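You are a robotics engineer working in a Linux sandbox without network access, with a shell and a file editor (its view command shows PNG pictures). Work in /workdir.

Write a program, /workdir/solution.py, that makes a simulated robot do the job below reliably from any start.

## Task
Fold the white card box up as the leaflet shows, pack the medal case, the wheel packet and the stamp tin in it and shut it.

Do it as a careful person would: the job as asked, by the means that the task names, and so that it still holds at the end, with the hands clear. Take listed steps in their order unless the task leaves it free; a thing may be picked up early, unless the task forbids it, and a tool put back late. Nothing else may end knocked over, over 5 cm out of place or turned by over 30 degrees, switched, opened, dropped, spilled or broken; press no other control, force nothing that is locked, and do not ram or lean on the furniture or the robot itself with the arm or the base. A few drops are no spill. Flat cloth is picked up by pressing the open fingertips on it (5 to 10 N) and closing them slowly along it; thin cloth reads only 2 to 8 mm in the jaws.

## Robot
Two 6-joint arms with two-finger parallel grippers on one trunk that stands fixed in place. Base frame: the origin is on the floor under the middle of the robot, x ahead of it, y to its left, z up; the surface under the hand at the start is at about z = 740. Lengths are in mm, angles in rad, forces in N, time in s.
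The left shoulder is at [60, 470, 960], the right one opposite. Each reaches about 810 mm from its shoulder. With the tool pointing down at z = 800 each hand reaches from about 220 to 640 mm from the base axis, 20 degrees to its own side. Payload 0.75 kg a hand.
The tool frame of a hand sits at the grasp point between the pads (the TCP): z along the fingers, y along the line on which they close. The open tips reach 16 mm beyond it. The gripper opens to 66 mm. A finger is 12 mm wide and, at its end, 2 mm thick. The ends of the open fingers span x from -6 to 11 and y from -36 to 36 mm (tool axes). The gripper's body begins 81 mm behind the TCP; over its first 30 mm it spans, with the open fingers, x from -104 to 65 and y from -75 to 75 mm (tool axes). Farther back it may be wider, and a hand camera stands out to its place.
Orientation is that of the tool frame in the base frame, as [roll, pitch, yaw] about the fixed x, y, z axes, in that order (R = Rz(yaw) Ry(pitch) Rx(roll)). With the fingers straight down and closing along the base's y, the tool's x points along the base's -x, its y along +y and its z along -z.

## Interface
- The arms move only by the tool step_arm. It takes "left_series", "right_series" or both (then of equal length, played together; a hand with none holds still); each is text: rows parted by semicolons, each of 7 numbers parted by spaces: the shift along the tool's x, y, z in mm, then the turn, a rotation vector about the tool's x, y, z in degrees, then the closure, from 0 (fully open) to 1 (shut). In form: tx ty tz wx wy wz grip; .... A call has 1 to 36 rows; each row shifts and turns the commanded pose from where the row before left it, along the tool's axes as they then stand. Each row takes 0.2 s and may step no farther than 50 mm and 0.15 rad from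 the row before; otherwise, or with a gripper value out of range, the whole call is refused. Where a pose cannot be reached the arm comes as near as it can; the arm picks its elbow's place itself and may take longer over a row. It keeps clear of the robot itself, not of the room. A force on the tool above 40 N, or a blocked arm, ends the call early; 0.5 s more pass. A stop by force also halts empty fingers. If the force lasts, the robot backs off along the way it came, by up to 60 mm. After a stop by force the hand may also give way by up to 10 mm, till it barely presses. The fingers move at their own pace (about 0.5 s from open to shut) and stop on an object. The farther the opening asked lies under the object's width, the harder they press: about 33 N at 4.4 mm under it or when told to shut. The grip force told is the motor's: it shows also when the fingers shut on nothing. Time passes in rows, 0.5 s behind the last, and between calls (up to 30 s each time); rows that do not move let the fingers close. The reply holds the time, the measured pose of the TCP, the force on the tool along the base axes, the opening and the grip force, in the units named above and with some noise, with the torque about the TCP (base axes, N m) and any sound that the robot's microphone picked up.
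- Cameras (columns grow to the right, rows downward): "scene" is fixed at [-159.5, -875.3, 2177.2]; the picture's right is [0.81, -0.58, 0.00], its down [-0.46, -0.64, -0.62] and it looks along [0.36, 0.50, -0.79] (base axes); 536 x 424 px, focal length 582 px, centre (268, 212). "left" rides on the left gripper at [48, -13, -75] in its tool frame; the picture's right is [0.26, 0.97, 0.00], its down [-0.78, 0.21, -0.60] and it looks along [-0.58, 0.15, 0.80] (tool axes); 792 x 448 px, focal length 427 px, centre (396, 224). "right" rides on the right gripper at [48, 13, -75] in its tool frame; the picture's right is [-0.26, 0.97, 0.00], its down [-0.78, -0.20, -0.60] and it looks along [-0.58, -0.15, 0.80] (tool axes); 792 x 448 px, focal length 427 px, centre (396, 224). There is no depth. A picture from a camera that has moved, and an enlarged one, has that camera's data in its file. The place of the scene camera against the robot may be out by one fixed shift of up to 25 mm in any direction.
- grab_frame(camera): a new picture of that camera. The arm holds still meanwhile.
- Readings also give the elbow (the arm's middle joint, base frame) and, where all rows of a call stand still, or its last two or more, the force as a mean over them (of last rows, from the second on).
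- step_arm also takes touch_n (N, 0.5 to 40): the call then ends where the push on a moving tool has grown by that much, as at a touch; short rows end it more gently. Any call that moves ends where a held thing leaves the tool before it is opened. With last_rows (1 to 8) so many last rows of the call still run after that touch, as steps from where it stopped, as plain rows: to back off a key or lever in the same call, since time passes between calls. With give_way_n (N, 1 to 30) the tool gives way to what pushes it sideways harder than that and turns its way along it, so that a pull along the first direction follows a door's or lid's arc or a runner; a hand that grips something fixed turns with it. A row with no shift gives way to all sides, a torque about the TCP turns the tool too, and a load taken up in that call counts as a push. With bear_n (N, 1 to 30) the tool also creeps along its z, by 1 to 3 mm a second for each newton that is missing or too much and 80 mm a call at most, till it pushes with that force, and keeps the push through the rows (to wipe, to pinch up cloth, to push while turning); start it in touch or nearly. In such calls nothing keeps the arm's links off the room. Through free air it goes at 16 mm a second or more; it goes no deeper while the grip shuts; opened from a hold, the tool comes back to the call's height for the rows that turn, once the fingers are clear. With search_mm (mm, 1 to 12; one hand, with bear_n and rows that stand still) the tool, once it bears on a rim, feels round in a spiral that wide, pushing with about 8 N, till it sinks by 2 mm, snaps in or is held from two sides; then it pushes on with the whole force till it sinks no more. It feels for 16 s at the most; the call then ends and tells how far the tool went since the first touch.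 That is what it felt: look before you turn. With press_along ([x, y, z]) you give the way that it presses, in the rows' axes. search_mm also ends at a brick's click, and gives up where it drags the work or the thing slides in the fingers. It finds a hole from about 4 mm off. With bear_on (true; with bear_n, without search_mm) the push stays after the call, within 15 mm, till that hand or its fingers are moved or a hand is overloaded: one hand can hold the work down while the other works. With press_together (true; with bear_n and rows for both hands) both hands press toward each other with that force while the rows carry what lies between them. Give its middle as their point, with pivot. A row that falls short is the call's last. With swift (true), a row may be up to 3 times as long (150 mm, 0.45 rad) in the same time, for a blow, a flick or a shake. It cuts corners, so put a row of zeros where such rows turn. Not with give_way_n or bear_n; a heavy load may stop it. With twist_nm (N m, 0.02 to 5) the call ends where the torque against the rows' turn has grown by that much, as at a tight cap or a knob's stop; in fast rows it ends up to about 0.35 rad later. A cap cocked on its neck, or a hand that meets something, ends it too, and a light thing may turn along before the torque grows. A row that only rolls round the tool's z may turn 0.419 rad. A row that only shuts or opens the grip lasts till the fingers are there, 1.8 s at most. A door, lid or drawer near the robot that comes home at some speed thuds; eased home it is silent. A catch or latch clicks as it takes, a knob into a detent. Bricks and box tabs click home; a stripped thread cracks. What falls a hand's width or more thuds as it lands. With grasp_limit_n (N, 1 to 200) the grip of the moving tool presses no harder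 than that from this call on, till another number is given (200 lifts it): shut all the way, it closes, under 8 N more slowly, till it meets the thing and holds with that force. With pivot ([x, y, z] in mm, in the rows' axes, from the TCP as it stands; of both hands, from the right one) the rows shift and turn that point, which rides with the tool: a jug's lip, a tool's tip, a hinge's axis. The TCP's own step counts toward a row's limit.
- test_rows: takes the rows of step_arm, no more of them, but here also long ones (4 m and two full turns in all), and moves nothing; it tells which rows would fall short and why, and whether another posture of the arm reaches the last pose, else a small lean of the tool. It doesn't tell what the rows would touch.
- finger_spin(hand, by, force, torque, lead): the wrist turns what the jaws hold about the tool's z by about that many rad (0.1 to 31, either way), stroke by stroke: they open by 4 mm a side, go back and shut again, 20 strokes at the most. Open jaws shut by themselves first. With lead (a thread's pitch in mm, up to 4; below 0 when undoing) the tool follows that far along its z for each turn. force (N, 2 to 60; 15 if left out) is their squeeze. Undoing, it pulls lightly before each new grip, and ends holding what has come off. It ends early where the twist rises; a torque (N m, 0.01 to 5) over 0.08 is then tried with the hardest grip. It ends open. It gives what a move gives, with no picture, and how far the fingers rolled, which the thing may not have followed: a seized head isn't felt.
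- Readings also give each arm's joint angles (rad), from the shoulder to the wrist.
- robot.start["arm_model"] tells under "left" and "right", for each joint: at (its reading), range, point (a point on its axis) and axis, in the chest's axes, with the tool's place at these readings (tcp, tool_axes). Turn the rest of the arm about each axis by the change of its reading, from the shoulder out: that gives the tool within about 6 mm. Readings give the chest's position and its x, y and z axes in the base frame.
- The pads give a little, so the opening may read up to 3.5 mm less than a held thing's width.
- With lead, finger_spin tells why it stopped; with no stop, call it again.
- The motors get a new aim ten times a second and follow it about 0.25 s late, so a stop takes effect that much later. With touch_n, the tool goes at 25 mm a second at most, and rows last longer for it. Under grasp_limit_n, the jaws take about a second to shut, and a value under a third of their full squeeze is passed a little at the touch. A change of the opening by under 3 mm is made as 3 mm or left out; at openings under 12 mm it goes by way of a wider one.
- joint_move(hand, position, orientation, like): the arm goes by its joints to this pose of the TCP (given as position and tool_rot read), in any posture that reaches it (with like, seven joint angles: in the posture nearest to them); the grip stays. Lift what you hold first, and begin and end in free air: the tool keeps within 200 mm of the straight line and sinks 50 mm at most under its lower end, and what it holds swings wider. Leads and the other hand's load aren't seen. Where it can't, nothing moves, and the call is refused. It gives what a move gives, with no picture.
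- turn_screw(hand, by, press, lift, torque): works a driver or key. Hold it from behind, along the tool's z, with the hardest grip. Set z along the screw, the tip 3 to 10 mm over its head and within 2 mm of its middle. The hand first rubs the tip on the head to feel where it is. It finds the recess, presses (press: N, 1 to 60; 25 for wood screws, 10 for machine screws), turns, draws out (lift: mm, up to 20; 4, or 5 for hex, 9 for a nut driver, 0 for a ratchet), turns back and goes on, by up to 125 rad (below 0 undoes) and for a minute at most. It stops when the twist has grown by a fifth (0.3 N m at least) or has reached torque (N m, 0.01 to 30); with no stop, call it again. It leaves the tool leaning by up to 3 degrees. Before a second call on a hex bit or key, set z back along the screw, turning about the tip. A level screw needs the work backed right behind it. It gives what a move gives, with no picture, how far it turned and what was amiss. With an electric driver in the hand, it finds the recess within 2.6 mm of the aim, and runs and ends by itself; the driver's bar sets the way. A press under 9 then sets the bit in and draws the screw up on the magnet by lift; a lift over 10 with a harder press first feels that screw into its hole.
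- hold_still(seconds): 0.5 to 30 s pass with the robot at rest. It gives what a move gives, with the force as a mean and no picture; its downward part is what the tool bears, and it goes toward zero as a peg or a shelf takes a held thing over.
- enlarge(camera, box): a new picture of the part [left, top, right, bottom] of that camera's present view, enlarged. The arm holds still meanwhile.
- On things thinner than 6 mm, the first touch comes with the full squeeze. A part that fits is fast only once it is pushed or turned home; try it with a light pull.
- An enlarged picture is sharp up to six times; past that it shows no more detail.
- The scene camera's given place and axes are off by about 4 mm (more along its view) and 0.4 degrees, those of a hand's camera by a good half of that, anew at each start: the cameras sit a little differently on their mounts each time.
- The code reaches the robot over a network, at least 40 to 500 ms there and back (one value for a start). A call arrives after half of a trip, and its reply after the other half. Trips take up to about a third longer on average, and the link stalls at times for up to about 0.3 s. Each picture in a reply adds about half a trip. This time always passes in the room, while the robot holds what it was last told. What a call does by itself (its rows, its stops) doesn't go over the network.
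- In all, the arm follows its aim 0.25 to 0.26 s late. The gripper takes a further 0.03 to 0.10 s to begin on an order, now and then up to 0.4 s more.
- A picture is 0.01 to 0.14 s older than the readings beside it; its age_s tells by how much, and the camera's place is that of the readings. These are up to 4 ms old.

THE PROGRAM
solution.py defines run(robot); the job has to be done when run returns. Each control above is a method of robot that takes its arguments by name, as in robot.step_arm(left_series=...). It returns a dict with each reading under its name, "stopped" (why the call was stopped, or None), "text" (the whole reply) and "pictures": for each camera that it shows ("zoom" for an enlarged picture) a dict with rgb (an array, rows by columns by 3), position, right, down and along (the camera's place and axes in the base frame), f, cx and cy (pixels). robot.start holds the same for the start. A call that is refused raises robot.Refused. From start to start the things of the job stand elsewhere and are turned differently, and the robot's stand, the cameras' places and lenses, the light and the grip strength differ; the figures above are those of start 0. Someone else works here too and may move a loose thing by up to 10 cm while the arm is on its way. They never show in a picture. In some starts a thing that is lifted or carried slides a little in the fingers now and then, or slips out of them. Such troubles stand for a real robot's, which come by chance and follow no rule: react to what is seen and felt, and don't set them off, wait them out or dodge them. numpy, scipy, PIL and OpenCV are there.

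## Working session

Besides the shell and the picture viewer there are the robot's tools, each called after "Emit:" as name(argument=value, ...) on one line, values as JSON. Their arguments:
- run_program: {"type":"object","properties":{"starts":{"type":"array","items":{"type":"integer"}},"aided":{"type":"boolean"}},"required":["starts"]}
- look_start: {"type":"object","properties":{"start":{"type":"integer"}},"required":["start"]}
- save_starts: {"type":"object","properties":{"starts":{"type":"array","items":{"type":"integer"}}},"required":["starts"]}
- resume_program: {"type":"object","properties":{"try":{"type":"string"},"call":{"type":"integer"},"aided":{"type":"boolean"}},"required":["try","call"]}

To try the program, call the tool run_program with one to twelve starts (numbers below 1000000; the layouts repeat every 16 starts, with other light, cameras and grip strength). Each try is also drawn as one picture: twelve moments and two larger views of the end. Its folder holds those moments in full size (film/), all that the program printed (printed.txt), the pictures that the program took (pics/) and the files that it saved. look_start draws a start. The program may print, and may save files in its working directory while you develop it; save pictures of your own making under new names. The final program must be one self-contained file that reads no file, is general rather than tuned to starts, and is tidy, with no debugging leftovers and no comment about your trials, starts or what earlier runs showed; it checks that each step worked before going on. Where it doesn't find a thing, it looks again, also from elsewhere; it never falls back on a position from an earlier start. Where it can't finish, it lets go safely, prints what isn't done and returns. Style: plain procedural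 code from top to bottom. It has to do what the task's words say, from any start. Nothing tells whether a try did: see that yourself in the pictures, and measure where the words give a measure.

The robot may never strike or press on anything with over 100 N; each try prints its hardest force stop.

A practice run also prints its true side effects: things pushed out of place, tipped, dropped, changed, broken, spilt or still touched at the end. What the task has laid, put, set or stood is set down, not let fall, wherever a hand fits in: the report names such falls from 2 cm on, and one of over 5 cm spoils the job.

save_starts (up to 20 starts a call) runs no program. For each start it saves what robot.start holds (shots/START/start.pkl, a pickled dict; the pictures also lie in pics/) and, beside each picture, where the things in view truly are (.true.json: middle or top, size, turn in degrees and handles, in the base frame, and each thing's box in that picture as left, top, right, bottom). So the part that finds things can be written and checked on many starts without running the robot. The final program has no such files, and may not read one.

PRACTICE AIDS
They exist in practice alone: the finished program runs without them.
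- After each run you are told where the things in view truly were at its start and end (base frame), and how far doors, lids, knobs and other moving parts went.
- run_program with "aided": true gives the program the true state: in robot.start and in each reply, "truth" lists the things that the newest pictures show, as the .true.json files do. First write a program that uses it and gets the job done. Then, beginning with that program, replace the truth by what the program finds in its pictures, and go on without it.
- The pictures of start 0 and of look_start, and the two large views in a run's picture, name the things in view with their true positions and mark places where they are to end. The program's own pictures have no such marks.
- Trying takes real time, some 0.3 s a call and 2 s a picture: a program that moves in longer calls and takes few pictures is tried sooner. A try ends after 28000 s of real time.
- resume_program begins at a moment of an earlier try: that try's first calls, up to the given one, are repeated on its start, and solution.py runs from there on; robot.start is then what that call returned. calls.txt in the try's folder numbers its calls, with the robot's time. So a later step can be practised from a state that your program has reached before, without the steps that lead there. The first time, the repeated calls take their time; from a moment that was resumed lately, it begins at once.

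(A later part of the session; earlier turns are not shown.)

```bash
cd /workdir/tool; python3 - <<'E'
from ed import *
sub("grasp_limit_n=GRASP","grasp_limit_n=12")
E
./mk.py cheat=True && time python3 dry.py 0 | uniq | head -70
```

```text
=== layout 0
leaflet [array([692., 108., 743.])]
1 clear_way t=0 (stamp tin->[ 560. -400.]) (medal case->[ 440. -440.])2 lift the lid off the table t=44 [c3]  > l=31 x=442 y=-85 yaw=19
3 shift_box t=117  > x=410 y=-50 yaw=0
4 raise the side walls t=138 [c6]  > l=13 T=13
  > s+=79 l=21 T=0
5 raise the side walls t=219 [c7]  > l=13 T=13
  > s-=79 l=21 T=0
6 fold the ears in t=296  > fl=9 yaw=12
 [c5 from 32, 13 plans 1s]  > fe+=90
7 fold the ears in t=391 [c7]  > fe-=90
8 fold the ears in t=465 [c7]  > be+=90
9 fold the ears in t=538 [c7]  > be-=90
10 set the side walls upright t=614 [c4]  > 
 [c4]  > 
 [c5]  > 
    ~~~~~~^^^^^^^^^^^^^^^^^^^^^^^^^^^^^^^^^^^^^^^^^^^^^^^^^^^^^^^^^^^^^^^^^^^^^^^^^^^^^^^^^^^^^^^^^^^^^^^^^^^^^
  File "/workdir/solution.py", line 1837, in g
    try: return fn(*a,**k)
                ~~^^^^^^^^
  File "/workdir/solution.py", line 1750, in insist
    raise Failure('could not %s' % what)
<run_path>.Failure: could not set the side walls upright

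end t=967 real 7
calls 214 pics 37
real	0m7.401s
user	0m7.516s
sys	0m0.088s
```

```bash
cd /workdir/tool; python3 - <<'E'
from ed import *
sub("state['folds'][name] = max(start, sprung(top))","state['folds'][name] = max(start + 6, sprung(top))")
E
./mk.py cheat=True && time python3 dry.py 0 | uniq | tail -n +14; wc -l ../src/*
```

```text
10 set the side walls upright t=614 [c4]  > s+=85
11 set the side walls upright t=666 [c11]  > s-=85
12 crease the front wall t=715 [cinf from inf, 122 plans 7s]Trying to crease the front wall: the hands cannot get at the card.
  > 
 [cinf from inf, 122 plans 8s]Trying to crease the front wall: the hands cannot get at the card.
  > 
 [cinf from inf, 122 plans 7s]Trying to crease the front wall: the hands cannot get at the card.
  > 
 [cinf from inf, 122 plans 7s]Trying to crease the front wall: the hands cannot get at the card.
  > 
 [cinf from inf, 122 plans 8s]Trying to crease the front wall: the hands cannot get at the card.
  > 
    ~~~~~~^^^^^^^^^^^^^^^^^^^^^^^^^^^^^^^^^^^^^^^^^^^^^^^^^^^^^^^^^^^^^^^^^^^^^^^^^^^^^^^^^^^^^^^^^^^^^^^^^^^^^^^^^^^
  File "/workdir/solution.py", line 1837, in g
    try: return fn(*a,**k)
                ~~^^^^^^^^
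  File "/workdir/solution.py", line 1750, in insist
    raise Failure('could not %s' % what)
<run_path>.Failure: could not crease the front wall

end t=724 real 43
calls 193 pics 41
  104 ../src/a_base.py
   92 ../src/b_model.py
  181 ../src/c_vision.py
  115 ../src/d_room.py
  141 ../src/e_plan.py
  214 ../src/f_motion.py
  147 ../src/g_look.py
  393 ../src/h_skills.py
  378 ../src/i_job.py
 1765 total
real	0m43.152s
user	0m43.139s
sys	0m0.120s
```

```bash
cd /workdir/tool; cat > t.py <<'E'
from lib import *
import pickle
np.set_printoptions(precision=2,suppress=True,linewidth=200)
state.update(pickle.load(open('/tmp/dry/state_12.pkl','rb')))
for box in [(410,-50,0),(410,-120,0),(360,-120,0),(385,-120,.4),(385,-120,-.4)]:
  state['box']=vec(*box); print(box)
  for turn in (-30,0,30):
   for roll in(1,-1):
    o=''
    for f in [dict(tilt=13,lid=13,inner=9),dict(top=30,inner=30),dict(top=45,inner=45),dict(top=55,inner=55),dict(top=62,inner=62),dict(front=68,top=30,inner=30)]:
        p=pinch_pose(('inner',(0,-166),90+turn,roll),f); q=inverse('right',*p[:2])
        o+='   --  ' if q is None else ' %2.0f+%2.0f '%(strain(q),2*tightness(balls('right',q,0),[card_shape(f,NAMES)]))
    print('  ',turn,roll,o)
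E
python3 t.py
```

```text
(410, -50, 0)
   -30 1   5+ 0  27+ 0   0+ 0   0+ 0   0+ 3   0+ 0 
   -30 -1   5+ 0    --    0+ 0   1+ 0   1+13   1+ 0 
   0 1   1+ 0   0+ 0   0+ 0   0+ 0   3+ 0  17+ 0 
   0 -1   2+ 0  13+ 0   1+ 0   1+ 0   2+ 0  14+ 0 
   30 1   0+ 0   0+ 0   0+ 0  16+ 0    --     --  
   30 -1   1+ 0    --    1+ 0  14+ 0    --     --  
(410, -120, 0)
   -30 1   4+ 0   6+ 0   2+ 0   0+ 0   0+ 3   0+ 0 
   -30 -1   4+ 0   6+ 0   2+ 0   0+ 0   1+13   1+ 0 
   0 1   1+ 0   0+ 0   0+ 0   0+ 0   0+ 0   0+ 0 
   0 -1   1+ 0   2+ 0   1+ 0   1+ 0   1+ 0   1+ 0 
   30 1   0+ 0   0+ 0   0+ 0   1+ 0  10+13    --  
   30 -1   1+ 0    --    8+ 0   1+ 0  10+ 3    --  
(360, -120, 0)
   -30 1   4+ 0  15+ 0   1+ 0   0+ 0   0+ 3   0+ 0 
   -30 -1   4+17  17+18   0+16   0+17   0+18   1+ 0 
   0 1   1+ 0   0+ 0   0+ 0   0+ 0   0+ 0   0+ 0 
   0 -1   1+ 0   1+ 0   1+ 0   1+ 0   1+ 0   1+ 0 
   30 1   0+ 0   0+ 0   0+ 0   0+ 0   1+13  10+ 0 
   30 -1   1+ 0  15+ 0   8+ 0   1+ 0   1+ 3  10+ 0 
(385, -120, 0.4)
   -30 1   2+ 0   2+ 0  17+ 0   0+ 0   0+ 3   0+ 0 
   -30 -1   2+ 0   2+ 0  18+ 0   1+ 0   1+13   1+ 0 
   0 1   0+ 0   0+ 0   0+ 0   0+ 0   0+ 0   0+ 0 
   0 -1   1+ 0   1+ 0    --    1+ 0   1+ 0   1+ 0 
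   30 1  14+ 0   4+ 0   1+ 0   5+ 0  13+13    --  
   30 -1  13+ 0  11+ 0    --    9+ 0  11+ 3  20+ 0 
(385, -120, -0.4)
   -30 1    --    5+ 0   1+ 0   1+ 0   0+ 3   0+ 0 
   -30 -1    --    4+88   0+46   0+23   0+13   0+ 0 
   0 1   4+ 0   5+ 0   0+ 0   0+ 0   0+ 0   0+ 0 
   0 -1   4+35   6+ 0   1+ 0   1+ 0   1+ 0   1+ 0 
   30 1   1+ 0   0+ 0   0+ 0   0+ 0   0+13   7+ 0 
   30 -1   1+ 0    --    1+ 0   1+ 0   1+ 3   7+ 0 
```

```bash
cd /workdir/tool; cat > t.py <<'E'
from lib import *
import pickle
np.set_printoptions(precision=2,suppress=True,linewidth=200)
state.update(pickle.load(open('/tmp/dry/state_12.pkl','rb')))
co=[dict(tilt=13,lid=13,inner=9),dict(tilt=0,lid=0,top=30,inner=30),dict(top=62,inner=62),dict(front=68,top=30,inner=30)]
for box in [(410,-120,0),(385,-120,0),(435,-120,0)]:
  state['box']=vec(*box); print(box)
  print(plan_pinch('right','inner',[(0,(0,-166),90)],co,60)[0],plan_pinch('right','inner',[(0,(0,-166),90)],co,60,LID_SPOTS)[0],plan_pinch('right','inner',[(0,(0,-166),90)],co[2:],0,[(0,30),(0,45)])[0])
  q=None
  for f in stages(co,45):
    q=inverse('right',*pinch_pose(('inner',(0,-166),90,1),f)[:2],like=q); print(q)
E
python3 t.py
```

```text
(410, -120, 0)
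0.6705549441518777 1.1900191680946128 inf
[-0.02  0.64  2.07  1.38  1.23 -1.11]
[ 0.25  0.47  2.05  0.87  0.68 -0.46]
[ 0.79  0.8   1.4  -0.41  1.41  0.95]
[ 0.81  0.79  1.32 -0.42  1.52  0.94]
[ 0.85  0.84  1.17 -0.42  1.65  0.93]
(385, -120, 0)
0.7764995017627887 1.3110898591896842 inf
[-0.02  0.6   2.17  1.41  1.22 -1.18]
[ 0.27  0.42  2.15  0.93  0.64 -0.51]
[ 0.83  0.75  1.49 -0.4   1.37  1.  ]
[ 0.85  0.74  1.42 -0.4   1.49  0.99]
[ 0.89  0.79  1.28 -0.4   1.62  0.98]
(435, -120, 0)
0.5673250644692794 1.0727399057291376 inf
[-0.02  0.67  1.97  1.36  1.24 -1.04]
[ 0.24  0.52  1.95  0.82  0.73 -0.4 ]
[ 0.75  0.85  1.29 -0.42  1.45  0.9 ]
[ 0.78  0.85  1.21 -0.43  1.56  0.89]
[ 0.82  0.91  1.04 -0.44  1.7   0.88]
```

```bash
cd /workdir/tool; python3 - <<'E'
from ed import *
sub("[rolled, lifted], 0, [(0, 30), (0, 45)])","[rolled, lifted], 0, [(0, 108)])")
sub("base_hold","back_hold",2)
sub("""    lead(hand, grip, [lifted], lambda folds: 3 * min(1, folds['front'] / 15) * -lean(folds['front'], -Y))
""","""    move_both(braced(-3 * Y))
    lead(hand, grip, [lifted], lambda folds: 6 * Y)
""")
E
./mk.py cheat=True && time python3 dry.py 0 | uniq | tail -n +16
```

```text
12 crease the front wall t=715 [c5]  > l=13 T=13
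  > f=34 t=33 i=33 l=18 T=0
13 lock the front wall t=823 [c5]  > f=90 t=90 i=90
14 fold the wings up t=877 [c31 from 31, 122 plans 4s]  > l=30 w+=63
15 fold the wings up t=935  > y=-15 yaw=0
 [c5 from inf, 5 plans 0s]  > w-=63
16 fold the flap t=1015 [c1]  > fl=62
17 fold the wings in t=1076  > x=385 y=-85
 [c5 from 39, 8 plans 1s]  > l=8 w+=92
18 fold the wings in t=1165  > x=460 y=-50 yaw=12
 [c8 from inf, 63 plans 13s]  > w-=92
19 shift_box t=1257  > x=410 yaw=0
20 raise the back wall t=1276 [cinf from inf, 122 plans 2s]Trying to raise the back wall: the hands cannot get at the card.
  > 
 [cinf from inf, 122 plans 2s]Trying to raise the back wall: the hands cannot get at the card.
  > 
 [cinf from inf, 122 plans 1s]Trying to raise the back wall: the hands cannot get at the card.
  > 
 [cinf from inf, 122 plans 1s]Trying to raise the back wall: the hands cannot get at the card.
  > 
 [cinf from inf, 122 plans 1s]Trying to raise the back wall: the hands cannot get at the card.
  > 
    ~~~~~~^^^^^^^^^^^^^^^^^^^^^^^^^^^^^^^^^^^^^^^^^^^^^^^^^^^^^^^^^^^^^^^^
  File "/workdir/solution.py", line 1838, in g
    try: return fn(*a,**k)
                ~~^^^^^^^^
  File "/workdir/solution.py", line 1751, in insist
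    raise Failure('could not %s' % what)
<run_path>.Failure: could not raise the back wall

end t=1286 real 33
calls 362 pics 64
real	0m33.849s
user	0m33.605s
sys	0m0.162s
```

```bash
cd /workdir/tool; cat > diag.py <<'E'
from lib import *
import pickle
np.set_printoptions(precision=2,suppress=True,linewidth=200)
def why(hand,pose,shapes,other=None):
    q=inverse(hand,*pose[:2])
    if q is None: return '--'
    body=balls(hand,q,pose[2]); t=tightness(body,shapes,other); s='%.0f'%strain(q)
    if t>.5:
        w='?'
        if tightness(body,[],None)>=t-.01: w='table' if abs(12-(body[:-20,2]-body[:-20,3]-TABLE).min()-t)<.01 else 'room'
        elif tightness(body,shapes,None)<t-.01: w='other'
        else:
            R,o=box_frame(state['box']); g=np.min([gaps((body[:,:3]-o)@R,Q,tt,PANEL_LOW,PANEL_HIGH)-body[:,3:]+np.where(np.arange(len(body))[:,None]<len(body)-20,-8,np.where(sh,2,99)) for Q,tt,sh in shapes],0); i,j=np.unravel_index(g.argmin(),g.shape); w='%s#%d'%(NAMES[j],i)
        s+='+%.0f(%s)'%(2*t,w)
    return s
def course(hand,grip,co): print(grip,*[why(hand,pinch_pose(grip,f),[card_shape(f,NAMES)]) for f in stages(co,45)],sep='  ')
E
cat > t.py <<'E'
from diag import *
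state.update(pickle.load(open('/tmp/dry/state_14.pkl','rb'))); state['box']=vec(410,-50,0)
for s,sg in((1,'+'),(-1,'-')):
  for turn in(0,15,30):
    for r in(1,-1): course('left',('wing'+sg,(108*s,248),-90-turn*s,r),[{'lid':20},{'lid':44},{'wing'+sg:112}])
state.update(pickle.load(open('/tmp/dry/state_20.pkl','rb')))
co=[{},{'back':25,'lid':10},{'back':78,'lid':6,'flap':57}]
for y in(-50,20):
 state['box']=vec(410,y,0)
 for turn in(-30,0,30):
    for r in(1,-1): course('left',('flap',(0,303),-90+turn,r),co)
E
python3 t.py
```

```text
('wing+', (108, 248), -90, 1)  1+25(table)  11  1+4(flap#7)  0+9(flap#7)  0+5(flap#7)
('wing+', (108, 248), -90, -1)  1+25(table)  0+20(flap#13)  0+11(flap#13)  0+7(flap#10)  1+8(flap#10)
('wing+', (108, 248), -105, 1)  9+31(table)  --  1  1  0+4(flap#8)
('wing+', (108, 248), -105, -1)  10+32(table)  0  0  0+3(flap#13)  1+5(flap#9)
('wing+', (108, 248), -120, 1)  --  --  10  1  1
('wing+', (108, 248), -120, -1)  --  --  13  0  0
('wing-', (-108, 248), -90, 1)  3+29(room)  2+20(flap#13)  --  1+7(flap#11)  1+8(flap#11)
('wing-', (-108, 248), -90, -1)  3+25(table)  1  1+4(flap#6)  1+9(flap#6)  1+5(flap#6)
('wing-', (-108, 248), -75, 1)  4+90(room)  4  --  1+3(flap#13)  0+5(flap#12)
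('wing-', (-108, 248), -75, -1)  4+31(table)  4  7  0  1+4(flap#5)
('wing-', (-108, 248), -60, 1)  13+102(room)  --  18  0  0
('wing-', (-108, 248), -60, -1)  11+82(room)  --  27  1  1
('flap', (0, 303), -120, 1)  --  1  --  --
('flap', (0, 303), -120, -1)  0  0  --  --
('flap', (0, 303), -90, 1)  --  1  13  --
('flap', (0, 303), -90, -1)  0  0  14  --
('flap', (0, 303), -60, 1)  30  1  1  --
('flap', (0, 303), -60, -1)  32  0  0  --
('flap', (0, 303), -120, 1)  --  2  --  --
('flap', (0, 303), -120, -1)  0  0  --  --
('flap', (0, 303), -90, 1)  --  1  1  --
('flap', (0, 303), -90, -1)  0  0  0  --
('flap', (0, 303), -60, 1)  20  1  1  2
('flap', (0, 303), -60, -1)  18  0  0  2
```

```bash
cd /workdir/tool; python3 - <<'E'
from ed import *
fn('''
def pinch_pose(grip, folds, push=NO_PUSH):
    """The pose that pinches a panel at a spot, along a heading in the flat blank, steep enough to clear the table."""
    name, spot, heading, roll = grip
    Q, t = panel_frames({**state['folds'], **folds})[name]
    tip, T = Q @ vec(*spot, 0) + t, axes(Q @ level(heading), roll * Q[:, 2])
    lack = np.radians(47 * (1 - tip[2] / 110)) + np.arcsin(np.clip(T[2, 2], -1, 1))
    if lack > 0:
        T = rot(lack * unit(np.cross(UP, T[:, 2]))) @ T
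    return at(tip - 2.5 * T[:, 0], T, 0.0, push)
''')
fn('flap_to_pinch')
sub("hand, folds, boxes = state['lid hand'], flap_to_pinch(), places","hand, boxes = state['lid hand'], places")
sub("pinch_pose(each, folds), distance","pinch_pose(each, {}), distance")
sub("""    pinch(hand, grip, folds, 40)
    move(hand, *[carried(pinch_pose(grip, folds), box)""","""    pinch(hand, grip, 40)
    move(hand, *[carried(pinch_pose(grip, {}), box)""")
sub("""def pinch(hand, grip, folds, opening):
    pose = pinch_pose(grip, folds)""","""def pinch(hand, grip, opening):
    pose = pinch_pose(grip, {})""")
sub("""    check_pinch(hand, grip[0])
    state['folds'].update(folds)
""","""    check_pinch(hand, grip[0])
""")
sub("flap_to_pinch()","{}",0)
sub("pinch(hand, grip, course[0], ","pinch(hand, grip, ",0)
sub("pinch(hand, grip, way[0], ","pinch(hand, grip, ")
sub("[{'lid': max(lid, 20)}, {'lid': 44}","[{}, {'lid': 44}")
fn('''
def roll_side(sign):
    """Fold a side wall up and over by turning the wrist, with its front ear for a handle."""
    side, top = 'side' + sign, 138
    choices = [(0.3 * (15 - turn), (116 * SIGNS[sign], -118), 90 + turn * SIGNS[sign]) for turn in (15, 8, 0)]
    course = [rocked(13), {**rocked(22), 'front ear' + sign: 0}, {side: top}]
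    hand, grip, hold = arrange(lambda: plan_pinch(state['front hand'], 'front ear' + sign, choices, course, 60,
                                                  LID_SPOTS))
    rock(hold)
    pinch(hand, grip, 60)
    lead(hand, grip, course[1:])
    wait(25)
    lead(hand, grip, [{side: 100}, {side: sprung(top), **rocked(17)}])
    release(hand)
    unpress()
''')
sub("roll_side(sign, attempt)","roll_side(sign)")
fn('''
def rocked(degrees):
    """The folds with the lid flat on the table and the rest of the blank tipped up."""
    return {'tilt': degrees, 'back': 0.0, 'lid': degrees}
''',after='sprung')
fn('''
def unpress():
    move(state['holder'], raised(state['hold'], 0), raised(state['hold'], 110))
    if state['folds']['tilt']:
        state['folds'].update(tilt=0.0, lid=22.0)
    state['holder'] = None
''')
sub("state['folds'].update(tilt=13.0, lid=13.0, back=0.0)","state['folds'].update(rocked(13))")
sub("""not tip up')
    return state['folds']['tilt']
""","""not tip up')
""")
fn('''
def crease_front(attempt):
    """Pinch the inner wall, and crease first the roll and then the foot of the front wall."""
    choices = [(0.2 * abs(turn), (0, -166), 90 + turn) for turn in range(-30, 31, 15)]
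    rolled, lifted = {'front': 0, 'top': 62, 'inner': 62}, {'front': 68, 'top': 30, 'inner': 30}
    course = [rocked(13), {**rocked(2), 'front': 0, 'top': 30, 'inner': 30}, {**rocked(0), **rolled}, lifted]

    def plan():
        first = plan_pinch(state['front hand'], 'inner', choices, course, 60, LID_SPOTS)
        second = plan_pinch(state['front hand'], 'inner', [(0, *first[2][1:3])] if first[2] else [],
                            [rolled, lifted], 0, [(0, 108)])
        return max(first[0], second[0]), *first[1:], second[3]

    hand, grip, lid_hold, back_hold = arrange(plan)
    rock(lid_hold)
    pinch(hand, grip, 60)
    lead(hand, grip, course[1:2])
    unpress()
    press(state['lid hand'], back_hold)
    lead(hand, grip, [rolled])
    wait(25)
    move_both(braced(-3 * Y))
    lead(hand, grip, [lifted], lambda folds: 6 * Y)
    wait(20)
    lead(hand, grip, [{'front': 34, 'top': 33, 'inner': 33}])
    move_both(braced(NO_PUSH))
    release(hand)
    unpress()
''')
sub("{'tilt': 8, 'back': 0, 'lid': 8}","rocked(13)")
sub("""    top = min(78 + 6 * attempt, 88)
    course = [{}, {'back': 25, 'lid': 10}, {'back': top, 'lid': 6, 'flap': state['folds']['flap'] - 5}]""","""    top = min(76 + 6 * attempt, 88)
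    course = [{}, {'back': 25, 'lid': 10}, {'back': top, 'lid': 6, 'flap': state['folds']['flap'] - 14}]""")
E
./mk.py cheat=True && time python3 dry.py 0 | uniq | tail -n +19 | head -12; cat > t.py <<'E'
from diag import *
state.update(pickle.load(open('/tmp/dry/state_20.pkl','rb')))
co=[{},{'back':25,'lid':10},{'back':76,'lid':6,'flap':48}]
state['box']=vec(410,20,0)
g=('flap',(0,303),-60,-1); course('left',g,co)
sw=np.vstack([balls('left',inverse('left',*pinch_pose(g,f)[:2]),0) for f in stages(co,45)])
for tilt in(10,25,40):
  for hd in(30,60,90,120): print(tilt,hd,*[why('right',hold_pose(((0,52),axes(lean(tilt,level(hd)),r*level(hd+90)),56),z),[card_shape(co[-1],NAMES)],sw) for r in(1,-1) for z in(3,70)])
E
python3 t.py
```

```text
14 fold the wings up t=879 [c4]  > l=30 w+=63
15 fold the wings up t=933  > y=-15 yaw=0
 [c5 from inf, 5 plans 0s]  > w-=63
16 fold the flap t=1012 [c1]  > fl=62
17 fold the wings in t=1074  > x=385 y=-85
 [c7 from inf, 18 plans 1s]  > l=22 w+=92
18 fold the wings in t=1170  > x=435 y=-120
 [c6 from inf, 26 plans 5s]  > w-=92
19 shift_box t=1258  > x=410 y=-50
20 raise the back wall t=1278  > x=360 y=-15
 [c32 from 60, 243 plans 9s]  > b=42 l=14 fl=48
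21 pack the wheel packet t=1373 (wheel packet->[360.  26.])22 pack the stamp tin t=1408 (stamp tin->[327. -34.])23 pack the medal case t=1440 (medal case->[403. -34.])  > 
('flap', (0, 303), -60, -1)  10  0  0  0
10 30 -- -- -- --
10 60 -- -- -- --
10 90 -- -- -- --
10 120 -- -- -- --
25 30 9+102(other) 3+137(other) 8+94(other) 2+147(other)
25 60 6+72(other) 0+132(other) -- --
25 90 11+45(other) 6+100(other) 10+35(other) 3+87(other)
25 120 -- -- -- --
40 30 3+40(side-#13) 0+87(other) 3+37(wing-#9) 1+73(other)
40 60 10+27(wing-#8) 3+71(other) 27+70(front ear-#15) --
40 90 4 0+66(other) 4+45(top#14) 1+10(other)
40 120 -- 24+64(other) -- 23+3(wing+#12)
real	0m23.223s
user	0m23.276s
sys	0m0.128s
```

```bash
cd /workdir/tool; python3 - <<'E'
from ed import *
sub("""    \"\"\"Cost of a series of (pose, shapes of the card) for a hand, and the balls that it sweeps.\"\"\"""",
"""    \"\"\"Cost of a series of (pose, shapes of the card), and the balls that it sweeps; other counts for the first.\"\"\"""")
sub("cost = max(cost, strain(q) + 2 * tightness(swept[-1], shapes, other))","cost, other = max(cost, strain(q) + 2 * tightness(swept[-1], shapes, other)), None")
sub("""lambda each: [(hold_pose(each, z), shapes) for z in (CARD, 70)],
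                            swept)""","""
                            lambda each: [(hold_pose(each), shapes), (hold_pose(each, 70), steps[0][1])], swept)""")
sub("holds, \n","holds,\n")
E
./mk.py cheat=True && time python3 dry.py 0 7 | uniq | grep -v "^  >" | cut -c1-90 | tail -n +21
```

```text
 [c7 from inf, 18 plans 1s]  > l=22 w+=92
18 fold the wings in t=1169  > x=435 y=-120
 [c6 from 33, 26 plans 5s]  > w-=92
19 shift_box t=1258  > x=410 y=-50
20 raise the back wall t=1277  > y=20 yaw=-12
 [c8 from 38, 38 plans 1s]  > b=42 l=14 fl=48
21 pack the wheel packet t=1367 (wheel packet->[419.  60.])22 pack the stamp tin t=1401 (s
24 shut the lid t=1470  > b=90 l=90 fl=90
end t=1549 real 15
calls 441 pics 71
=== layout 7
leaflet [array([ 688., -172.,  743.])]
1 clear_way t=0 (wheel packet->[440. 440.])2 lift the lid off the table t=22 [c10]  > l=31
3 shift_box t=94  > x=410 y=50 yaw=-180
4 raise the side walls t=115 [c7]  > l=13 T=13
5 raise the side walls t=192 [c6]  > l=13 T=13
6 fold the ears in t=274 [c5]  > fe+=90
7 fold the ears in t=354  > yaw=168
 [c7 from 17, 13 plans 1s]  > fe-=90
8 fold the ears in t=450 [c7]  > be+=90
9 fold the ears in t=526 [c9]  > be-=90
10 set the side walls upright t=594 [c4]  > s+=85
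11 set the side walls upright t=645 [c4]  > s-=85
12 crease the front wall t=697 [c5]  > l=13 T=13
13 lock the front wall t=804 [c5]  > f=90 t=90 i=90
14 fold the wings up t=858  > x=435 yaw=-180
 [c5 from inf, 7 plans 0s]  > l=30 w+=63
15 fold the wings up t=938 [c9]  > w-=63
16 fold the flap t=992 [c1]  > fl=62
17 fold the wings in t=1054  > y=120
 [c6 from 24, 26 plans 5s]  > l=22 w+=92
18 fold the wings in t=1142 [c10]  > w-=92
19 shift_box t=1218  > x=410 y=50
20 raise the back wall t=1237  > y=-20 yaw=-168
 [c8 from 38, 39 plans 1s]  > b=42 l=14 fl=48
21 pack the wheel packet t=1327 (wheel packet->[419. -60.])Trying to pack the wheel packet
 (wheel packet->[419. -60.])Trying to pack the wheel packet: the wheel packet is out of re
 (wheel packet->[419. -60.])Trying to pack the wheel packet: the wheel packet is out of re
 (wheel packet->[419. -60.])Trying to pack the wheel packet: the wheel packet is out of re
 (wheel packet->[419. -60.])Trying to pack the wheel packet: the wheel packet is out of re
    ~~~~~~^^^^^^^^^^^^^^^^^^^^^^^^^^^^^^^^^^^^^^^^^^^^^^^^^^^^^^^^^^^^^^^^^^^^^^^^^
  File "/workdir/solution.py", line 1831, in g
    try: return fn(*a,**k)
                ~~^^^^^^^^
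  File "/workdir/solution.py", line 1744, in insist
    raise Failure('could not %s' % what)
<run_path>.Failure: could not pack the wheel packet

end t=1336 real 13
calls 370 pics 63
real	0m28.287s
user	0m28.288s
sys	0m0.169s
```

Emit:
run_program(starts=[0], aided=true)

```text
start 0: the program ran to its end; ended at 1165 s after 369 calls; force stops 0; side effects: none; picture: runs/075_start0/film.png
truly, at the start (base frame, mm): white card box middle [442.0, -85.0, 741.0], turned 19.0 degrees; medal case middle [433.0, -365.0, 750.0], turned 126.0 degrees; wheel packet middle [363.0, 377.0, 750.0], turned -149.0 degrees; stamp tin middle [539.0, -335.0, 749.0], turned -153.0 degrees; white card box left front ear middle [372.0, -222.0, 741.0], turned to -0.0 degrees (shut 90.0, open 0.0); white card box inner wall middle [493.0, -236.0, 741.0], turned to 0.0 degrees (shut 90.0, open 0.0); white card box wall top middle [485.0, -211.0, 741.0], turned to -0.0 degrees (shut 90.0, open 0.0); white card box left lid wing middle [280.0, 82.0, 741.0], turned to 0.0 degrees (shut 90.0, open 0.0); white card box front wall middle [476.0, -185.0, 741.0], turned to -0.0 degrees (shut 90.0, open 0.0); white card box left back ear middle [304.0, -20.0, 741.0], turned to 0.0 degrees (shut 90.0, open 0.0); white card box lid middle [376.0, 111.0, 741.0], turned to 0.0 degrees (shut 90.0, open 0.0); white card box back wall middle [408.0, 16.0, 741.0], turned to -0.0 degrees (shut 90.0, open 0.0); white card box left side middle [337.0, -120.0, 741.0], turned to 0.0 degrees (shut 90.0, open 0.0); white card box lid flap middle [346.0, 202.0, 741.0], turned to 0.0 degrees (shut 90.0, open 0.0); white card box right front ear middle [581.0, -151.0, 741.0], turned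 to -0.0 degrees (shut 90.0, open 0.0); white card box right lid wing middle [471.0, 146.0, 741.0], turned to 0.0 degrees (shut 90.0, open 0.0)
truly, at the end (base frame, mm): white card box middle [439.0, -15.0, 742.0], turned 0.0 degrees; medal case middle [438.0, -441.0, 750.0], turned 88.0 degrees; white card box inside top [439.0, -14.0, 743.0], turned 0.0 degrees; wheel packet middle [363.0, 377.0, 750.0], turned -149.0 degrees; stamp tin middle [554.0, -403.0, 749.0], turned -179.0 degrees; white card box lid flap middle [439.0, 271.0, 813.0], turned to 0.1 degrees (shut 90.0, open 0.0); white card box left lid wing middle [338.0, 187.0, 775.0], turned to 0.9 degrees (shut 90.0, open 0.0); white card box lid middle [439.0, 184.0, 773.0], turned to 24.6 degrees (shut 90.0, open 0.0); white card box left front ear middle [377.0, -92.0, 770.0], turned to 94.1 degrees (shut 90.0, open 0.0); white card box inner wall middle [439.0, -176.0, 742.0], turned to -0.4 degrees (shut 90.0, open 0.0); white card box wall top middle [439.0, -149.0, 742.0], turned to -0.3 degrees (shut 90.0, open 0.0); white card box right lid wing middle [539.0, 187.0, 775.0], turned to 0.1 degrees (shut 90.0, open 0.0); white card box right front ear middle [503.0, -101.0, 772.0], turned to 76.2 degrees (shut 90.0, open 0.0); white card box front wall middle [439.0, -121.0, 742.0], turned to 0.4 degrees (shut 90.0, open 0.0); white card box left back ear middle [375.0, 61.0, 769.0], turned to 94.0 degrees (shut 90.0, open 0.0); white card box left side middle [348.0, -15.0, 765.0], turned to 80.9 degrees (shut 90.0, open 0.0)
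truly, parts that move: white card box left front ear turns from 90 (shut) to 0 (open) degrees: -0 at the start, -0.8 to 157 on the way, 94.1 at the end; white card box inner wall turns from 90 (shut) to 0 (open) degrees: 0 at the start, -1.7 to 0 on the way, -0.4 at the end; white card box wall top turns from 90 (shut) to 0 (open) degrees: -0 at the start, -2.1 to -0 on the way, -0.3 at the end; white card box left lid wing turns from 90 (shut) to 0 (open) degrees: 0 at the start, -0.1 to 1.1 on the way, 0.9 at the end; white card box front wall turns from 90 (shut) to 0 (open) degrees: -0 at the start, -5.2 to 0.5 on the way, 0.4 at the end; white card box left back ear turns from 90 (shut) to 0 (open) degrees: 0 at the start, -1.3 to 156.7 on the way, 94 at the end; white card box lid turns from 90 (shut) to 0 (open) degrees: 0 at the start, 0 to 68.2 on the way, 24.6 at the end; white card box back wall turns from 90 (shut) to 0 (open) degrees: -0 at the start, -2.4 to 0.6 on the way, -0 at the end
  (stamp tin off [5. 1. 2.])1 clear_way t=1682 lift the lid off the table t=216 [c3]  > l=33 x=442 y=-83 yaw=18 unseen s+ s- be+
3 shift_box t=291  > x=407 y=-52 yaw=-0 unseen s+ s- be+
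4 raise the side walls t=314 [c6]  > l=18 T=17 unseen fe+ fe- f
  > s+=79 l=23 T=1 unseen s+ s- be+
5 raise the side walls t=399 [c7]  > l=17 T=15 unseen fe+ fe- f
  > s-=79 l=22 T=1 y=-49 unseen s+ be+ b
6 fold the ears in t=480  > x=432 y=-16 unseen s+ be+ b
 [c7 from 29, 11 plans 32s]  > fe+=94 unseen s+ be+ b
7 fold the ears in t=582 [c5]  > fe-=94 unseen s+ be+ b
8 fold the ears in t=665 [c7]  > be+=90 unseen s+ be+ b
9 fold the ears in t=742 [c7]  > be-=94 unseen s+ be+ b
10 set the side walls upright t=817 [c6]  > s+=85 s-=74 unseen s+ be+ b
11 set the side walls upright t=870 [c5]  > s-=81 fe+=76 unseen s+ be+ b
 [c3]  >  unseen s+ be+ b
 [c3]  > x=435 unseen s+ be+ b
 [c3]  >  unseen s+ be+ b
 [c4]  > x=439 unseen s+ be+ b
    ~~~~~~^^^^^^^^^^^^^^^^^^^^^^^^^^^^^^^^^^^^^^^^^^^^^^^^^^^^^^^^^^^^^^^^^^^^^^^^^^^^^^^^^^^^^^^^^^^^^^^^^^^^^
  File "solution.py", line 1831, in g
    try: return fn(*a,**k)
                ~~^^^^^^^^
  File "solution.py", line 1744, in insist
    raise Failure('could not %s' % what)
<run_path>.Failure: could not set the side walls upright

end t=1165 real 1929
```

```bash
cd /workdir; ls -la --time-style=full-iso runs/075_start0/ | awk '{print $5,$7,$9}' | head -12; awk '{print $4}' runs/075_start0/calls.txt | sort | uniq -c
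```

```text
  
4096 01:42:52.998944631 .
4096 01:10:15.106862050 ..
7881 00:00:00.000000000 calls.txt
4096 01:42:52.962944629 film
1431210 00:00:00.000000000 film.png
1029667 01:17:23.658015087 look_0290.pkl
1021405 01:17:52.071233599 look_0314.pkl
511375 01:18:03.203356692 look_0326.pkl
1025472 01:20:00.510333476 look_0399.pkl
521102 01:20:17.784404182 look_0411.pkl
1046636 01:22:16.223019495 look_0479.pkl
      1 enlarge
     68 grab_frame
     60 hold_still
      2 joint_move
    238 step_arm
```

View /workdir/runs/075_start0/film.png

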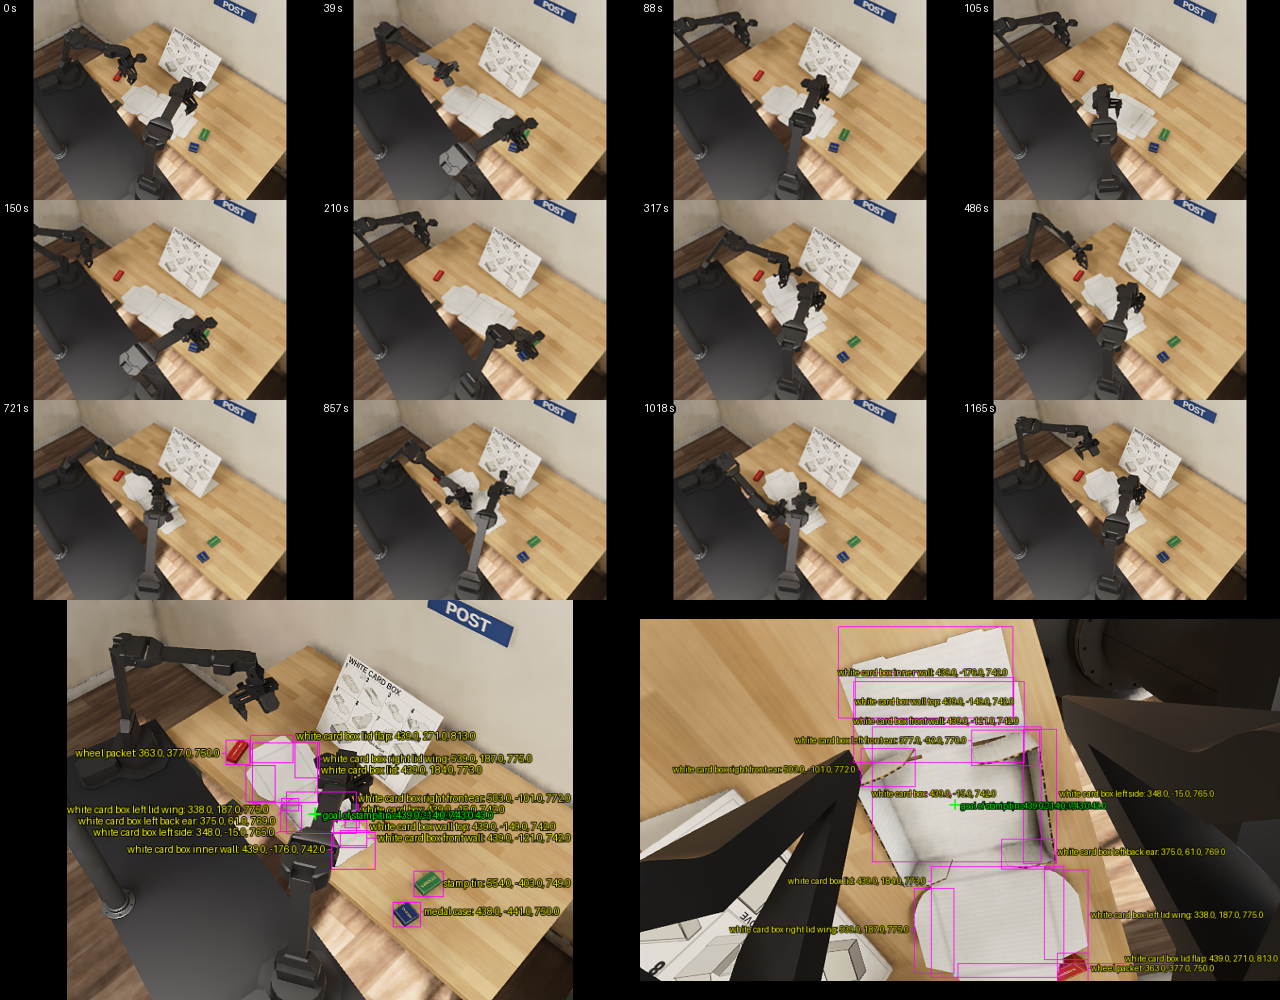

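```bash
cd /workdir/runs; for d in 059* 074* 073* 072*; do echo $d $(tail -1 $d/calls.txt) $(ls -la --time-style=full-iso $d | grep -E "pkl| \.$" | awk '{print substr($7,1,8) $9}'); done; ls -la --time-style=full-iso 075*/look* | awk '{print substr($7,1,8), substr($9,17,4)}' | tr '\n' ' '; ps aux --sort=-%cpu | head -4 | cut -c1-150
```

```text
059_start0 84 183.1 s step_arm 22:05:40. 22:02:44state_cal.pkl
059_start1 27 65.9 s step_arm 22:01:30.
059_start3 83 177.5 s step_arm 22:05:46. 22:02:25state_cal.pkl
059_start5 86 189.1 s step_arm 22:06:24. 22:02:59state_cal.pkl
059_start9 88 209.8 s step_arm 22:06:04. 22:02:55state_cal.pkl
074_start0 121 313.5 s grab_frame 00:52:25. 00:49:52state_a.pkl 00:52:03state_b.pkl 00:52:14state_c.pkl
073_start0 108 295.2 s grab_frame 00:40:08. 00:37:46state_b.pkl 00:39:58state_c.pkl
072_start0 81 214.8 s step_arm 00:33:25. 00:31:05state_a.pkl 00:32:45state_b.pkl
01:17:23 0290 01:17:52 0314 01:18:03 0326 01:20:00 0399 01:20:17 0411 01:22:16 0479 01:22:48 0503 01:25:13 0581 01:27:20 0665 01:29:30 0742 01:31:58 0817 01:33:31 0869 01:34:52 0913 01:36:14 0969 01:38:04 1034 01:40:11 1099 01:42:24 1165 USER       PID %CPU %MEM    VSZ   RSS TTY      STAT START   TIME COMMAND
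root         1  0.1  0.3  65956 13888 ?        S<Ll Jan03   0:35 /process_api --firecracker-init --addr 0.0.0.0:2024 --max-ws-buffer-size 32768 --bloc
root      4667  0.1  0.0      0     0 ?        I    01:42   0:00 [kdamond.0]
```

```bash
cd /workdir/tool; python3 - <<'E'
from ed import *
sub("side, top = 'side' + sign, 138","side, top = 'side' + sign, 148")
fn('''
def plan_good(name, goal):
    """The hand, its grip and the good's yaw at the goal, for taking a good to the place goal."""
    place, size, shapes = state['goods'].pop(name), GOODS[name], [card_shape({})]
    options = [(0.1 * abs(tilt), ((turn, tilt), goal + [0, 0, 0, flip - turn]))
               for turn in np.arange(symmetry(name)) * 2 * np.pi / symmetry(name)
               for tilt in range(-40, 41, 10) for flip in (0, np.pi)]

    def steps(option):
        return [(grasp_pose(where, option[0], opening, height), shapes) for where, opening, height in
                ((place, 66, 0), (place, 66, 80), (option[1], size[1], 80), (option[1], size[1] + 6, 0))]

    plan = cheapest(plan_pair(hand, options, steps, ()) for hand in HANDS)
    state['goods'][name] = place
    return plan
''')
sub("""        place = state['goods'].pop(name)
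        _, hand, option, _ = plan_good(name, place, goal)
        state['goods'][name] = place
""","""        place = state['goods'][name]
        _, hand, option, _ = plan_good(name, goal)
""")
sub("plan_good(name, place + [0, 0, 30, 0], np.append(spot, 0))","plan_good(name, np.append(spot, 0))")
fn('''
def pack(name):
    def slot():
        R, origin = box_frame(state['box'])
        return np.append(origin + R @ vec(*SLOTS[name], CARD), state['box'][2])

    arrange(lambda: plan_good(name, slot()))
    move_good(name, slot())
''')
sub("pack(name, k), lambda: packed(name), None)","pack(name), lambda: packed(name), check=None)")
sub("goal, 12).any(), None)","goal, 12).any(), check=None)")
sub("""    if np.abs(state['box'] - work_places()[0])[:2].max() > 40:
        shift_box(work_places()[0])
    insist('raise the back wall', crease_back, lambda: folds('back') > 32)
""","""    insist('raise the back wall', crease_back, lambda: folds('back') > 32, 3, False)
    if np.abs(state['box'] - work_places()[0])[:2].max() > 40:
        shift_box(work_places()[0])
""")
sub("def insist(what, action, done, check=look):","def insist(what, action, done, tries=4, needed=True, check=look):")
sub("for attempt in range(5):","for attempt in range(tries):")
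sub("    if not done():\n        raise Failure","    if needed and not done():\n        raise Failure")
sub("folds('side' + sign) > 82)","folds('side' + sign) > 80, 1, False)")
sub("folds('side' + sign) > 72)","folds('side' + sign) > 65)")
sub("folds('wing' + sign) > 87)","folds('wing' + sign) > 87, 2, False)")
sub("48 < folds('flap') < 78)","48 < folds('flap') < 78, 2, False)")
sub("+ folds('inner') > 50)","+ folds('inner') > 50, 2, False)")
sub("+ folds('inner') > 168)","+ folds('inner') > 168, 2, False)")
sub("['lid'] > 175)","['lid'] > 175, 1)")
s=open('dbg.py').read()
s=s.replace("""    if 'white card box' not in T: return None,f
""","""    if 'white card box' not in T: return None,f
    DBG['last']=T
""")
s=s.replace("""    c=c-rot_z(yaw)@Y*129.7""","""    B=rot_z(yaw)@rot_x(-np.radians(f['tilt']))
    for sg,k in SIGNS.items():
        for e,m in(('front ear',-1),('back ear',1)):
            if 'side'+sg not in f and e+sg in T: a=m*k*vec(*T[e+sg]['axis'])@B; f['side'+sg]=np.degrees(np.arctan2(a[2],k*a[0]))
    if 'back' not in f and 'lid' in T and not f['tilt']: a=(vec(*T['lid']['pivot'])-c)@B; f['back']=np.degrees(np.arctan2(a[2],a[1]-81.7))
    c=c-rot_z(yaw)@Y*129.7""")
s=s.replace("if c[2]>743 else","if c[2]>745 else")
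a=s.index("        if DBG['n'] in DBG['verbose']"); b=s.index("_seek_good=")
s=s[:a]+"""        if 'frame' in state:
            b,f=true_state(); old=DBG.setdefault('logged',{}); R,o_=box_frame(state['box'])
            if b is not None: d=to_mine(b)-state['box']; d[2]=wrap(d[2]); d=np.append((np.append(d[:2],0)@R)[:2],57*d[2]); f.update(dx=d[0],dy=d[1],dyaw=d[2])
            ch={k:v for k,v in f.items() if abs(v-old.get(k,0))>1.5}; old.update(ch)
            log('    %.0f'%state['reply']['clock'],*['%s%s e%s %.1f'%(h[0],np.round((tips(pose_aimed(h))-o_)@R).astype(int),err(h),jaws(h)) for h in paths],'|',*['%s=%.0f'%(AB.get(k,k),v) for k,v in ch.items()])
"""+s[b:]
s=s.replace("class Proxy:","""import builtins
def log(*a):
    with open('log.txt','a') as f: builtins.print(re.sub(r'(?<=\\S) +',' ',' '.join(map(str,a))).replace('[ ','['),file=f)
def print(*a,end='\\n'):
    log(*a)
    with open('brief.txt','a') as f: builtins.print(*a,end=end,file=f)
    if DBG.get('echo'): builtins.print(*a,end=end)
class Proxy:""")
s=s.replace("print('%d %s t=%.0f'%","print('#%d %s t=%.0f '%")
open('dbg.py','w').write(s)
s=open('dry.py').read(); open('dry.py','w').write(s.replace("G['DBG']['cheat']=True","G['DBG'].update(cheat=True,echo=True)"))
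E
./mk.py cheat=True; (python3 dry.py 1 3 5 7 > /tmp/d1 & python3 dry.py 8 9 10 12 > /tmp/d2; wait); cat /tmp/d1 /tmp/d2 | grep -E "===|Trying|Failure|Error|end t|c(1[3-9]|[2-9][0-9]|inf)|leaflet" | uniq | cut -c1-150
```

```text
=== layout 1
leaflet [array([708., 136., 743.])]
#1 clear_way t=0 Trying to put the wheel packet aside: there is no room for the wheel packet.
Trying to put the wheel packet aside: there is no room for the wheel packet.
    raise Failure('could not %s' % what)
<run_path>.Failure: could not put the wheel packet aside
end t=30 real 1
=== layout 3
leaflet [array([ 648., -104.,  743.])]
end t=1457 real 14
=== layout 5
leaflet [array([656., 196., 743.])]
 [cinf from inf, 17 plans 0s]Trying to lift the lid off the table: the hands cannot get at the card.
    raise Failure('could not %s' % what)
<run_path>.Failure: could not lift the lid off the table
end t=102 real 2
=== layout 7
leaflet [array([ 688., -172.,  743.])]
end t=1444 real 14
=== layout 8
leaflet [array([ 856., -408.,  743.])]
#1 clear_way t=0  (stamp tin->[ 360. -440.]) (medal case->[ 480. -440.])#2 lift the lid off the table t=51 Trying to put the stamp tin aside: there is
Trying to put the stamp tin aside: there is no room for the stamp tin.
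    raise Failure('could not %s' % what)
<run_path>.Failure: could not put the stamp tin aside
end t=71 real 1
=== layout 9
leaflet [array([ 736., -436.,  743.])]
end t=1465 real 14
=== layout 10
leaflet [array([ 536., -564.,  743.])]
#21 pack the wheel packet t=1312  [c8] (wheel packet->[410.  -9.])#22 pack the stamp tin t=1346  [c35 from 35, 122 plans 2s] (stamp tin->[377. -69.])#
end t=1508 real 17
=== layout 12
leaflet [array([588., -28., 743.])]
 [c25 from 33, 189 plans 39s]  > w-=92
end t=1484 real 56
```

```bash
cd /workdir; ls; ls src tool; wc -l src/* tool/*.py; ls runs | tail -5
```

```text
__pycache__
dev
pics
runs
shots
solution.py
src
start0
tool
tools_truth.py
src:
a_base.py
b_model.py
c_vision.py
d_room.py
e_plan.py
f_motion.py
g_look.py
h_skills.py
i_job.py

tool:
dbg.py
diag.py
dry.py
ed.py
lib.py
mk.py
t.py
   104 src/a_base.py
    92 src/b_model.py
   181 src/c_vision.py
   115 src/d_room.py
   141 src/e_plan.py
   214 src/f_motion.py
   147 src/g_look.py
   397 src/h_skills.py
   373 src/i_job.py
   135 tool/dbg.py
    16 tool/diag.py
    59 tool/dry.py
    17 tool/ed.py
  1764 tool/lib.py
    17 tool/mk.py
     8 tool/t.py
  3780 total
071_start15
072_start0
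073_start0
074_start0
075_start0
```

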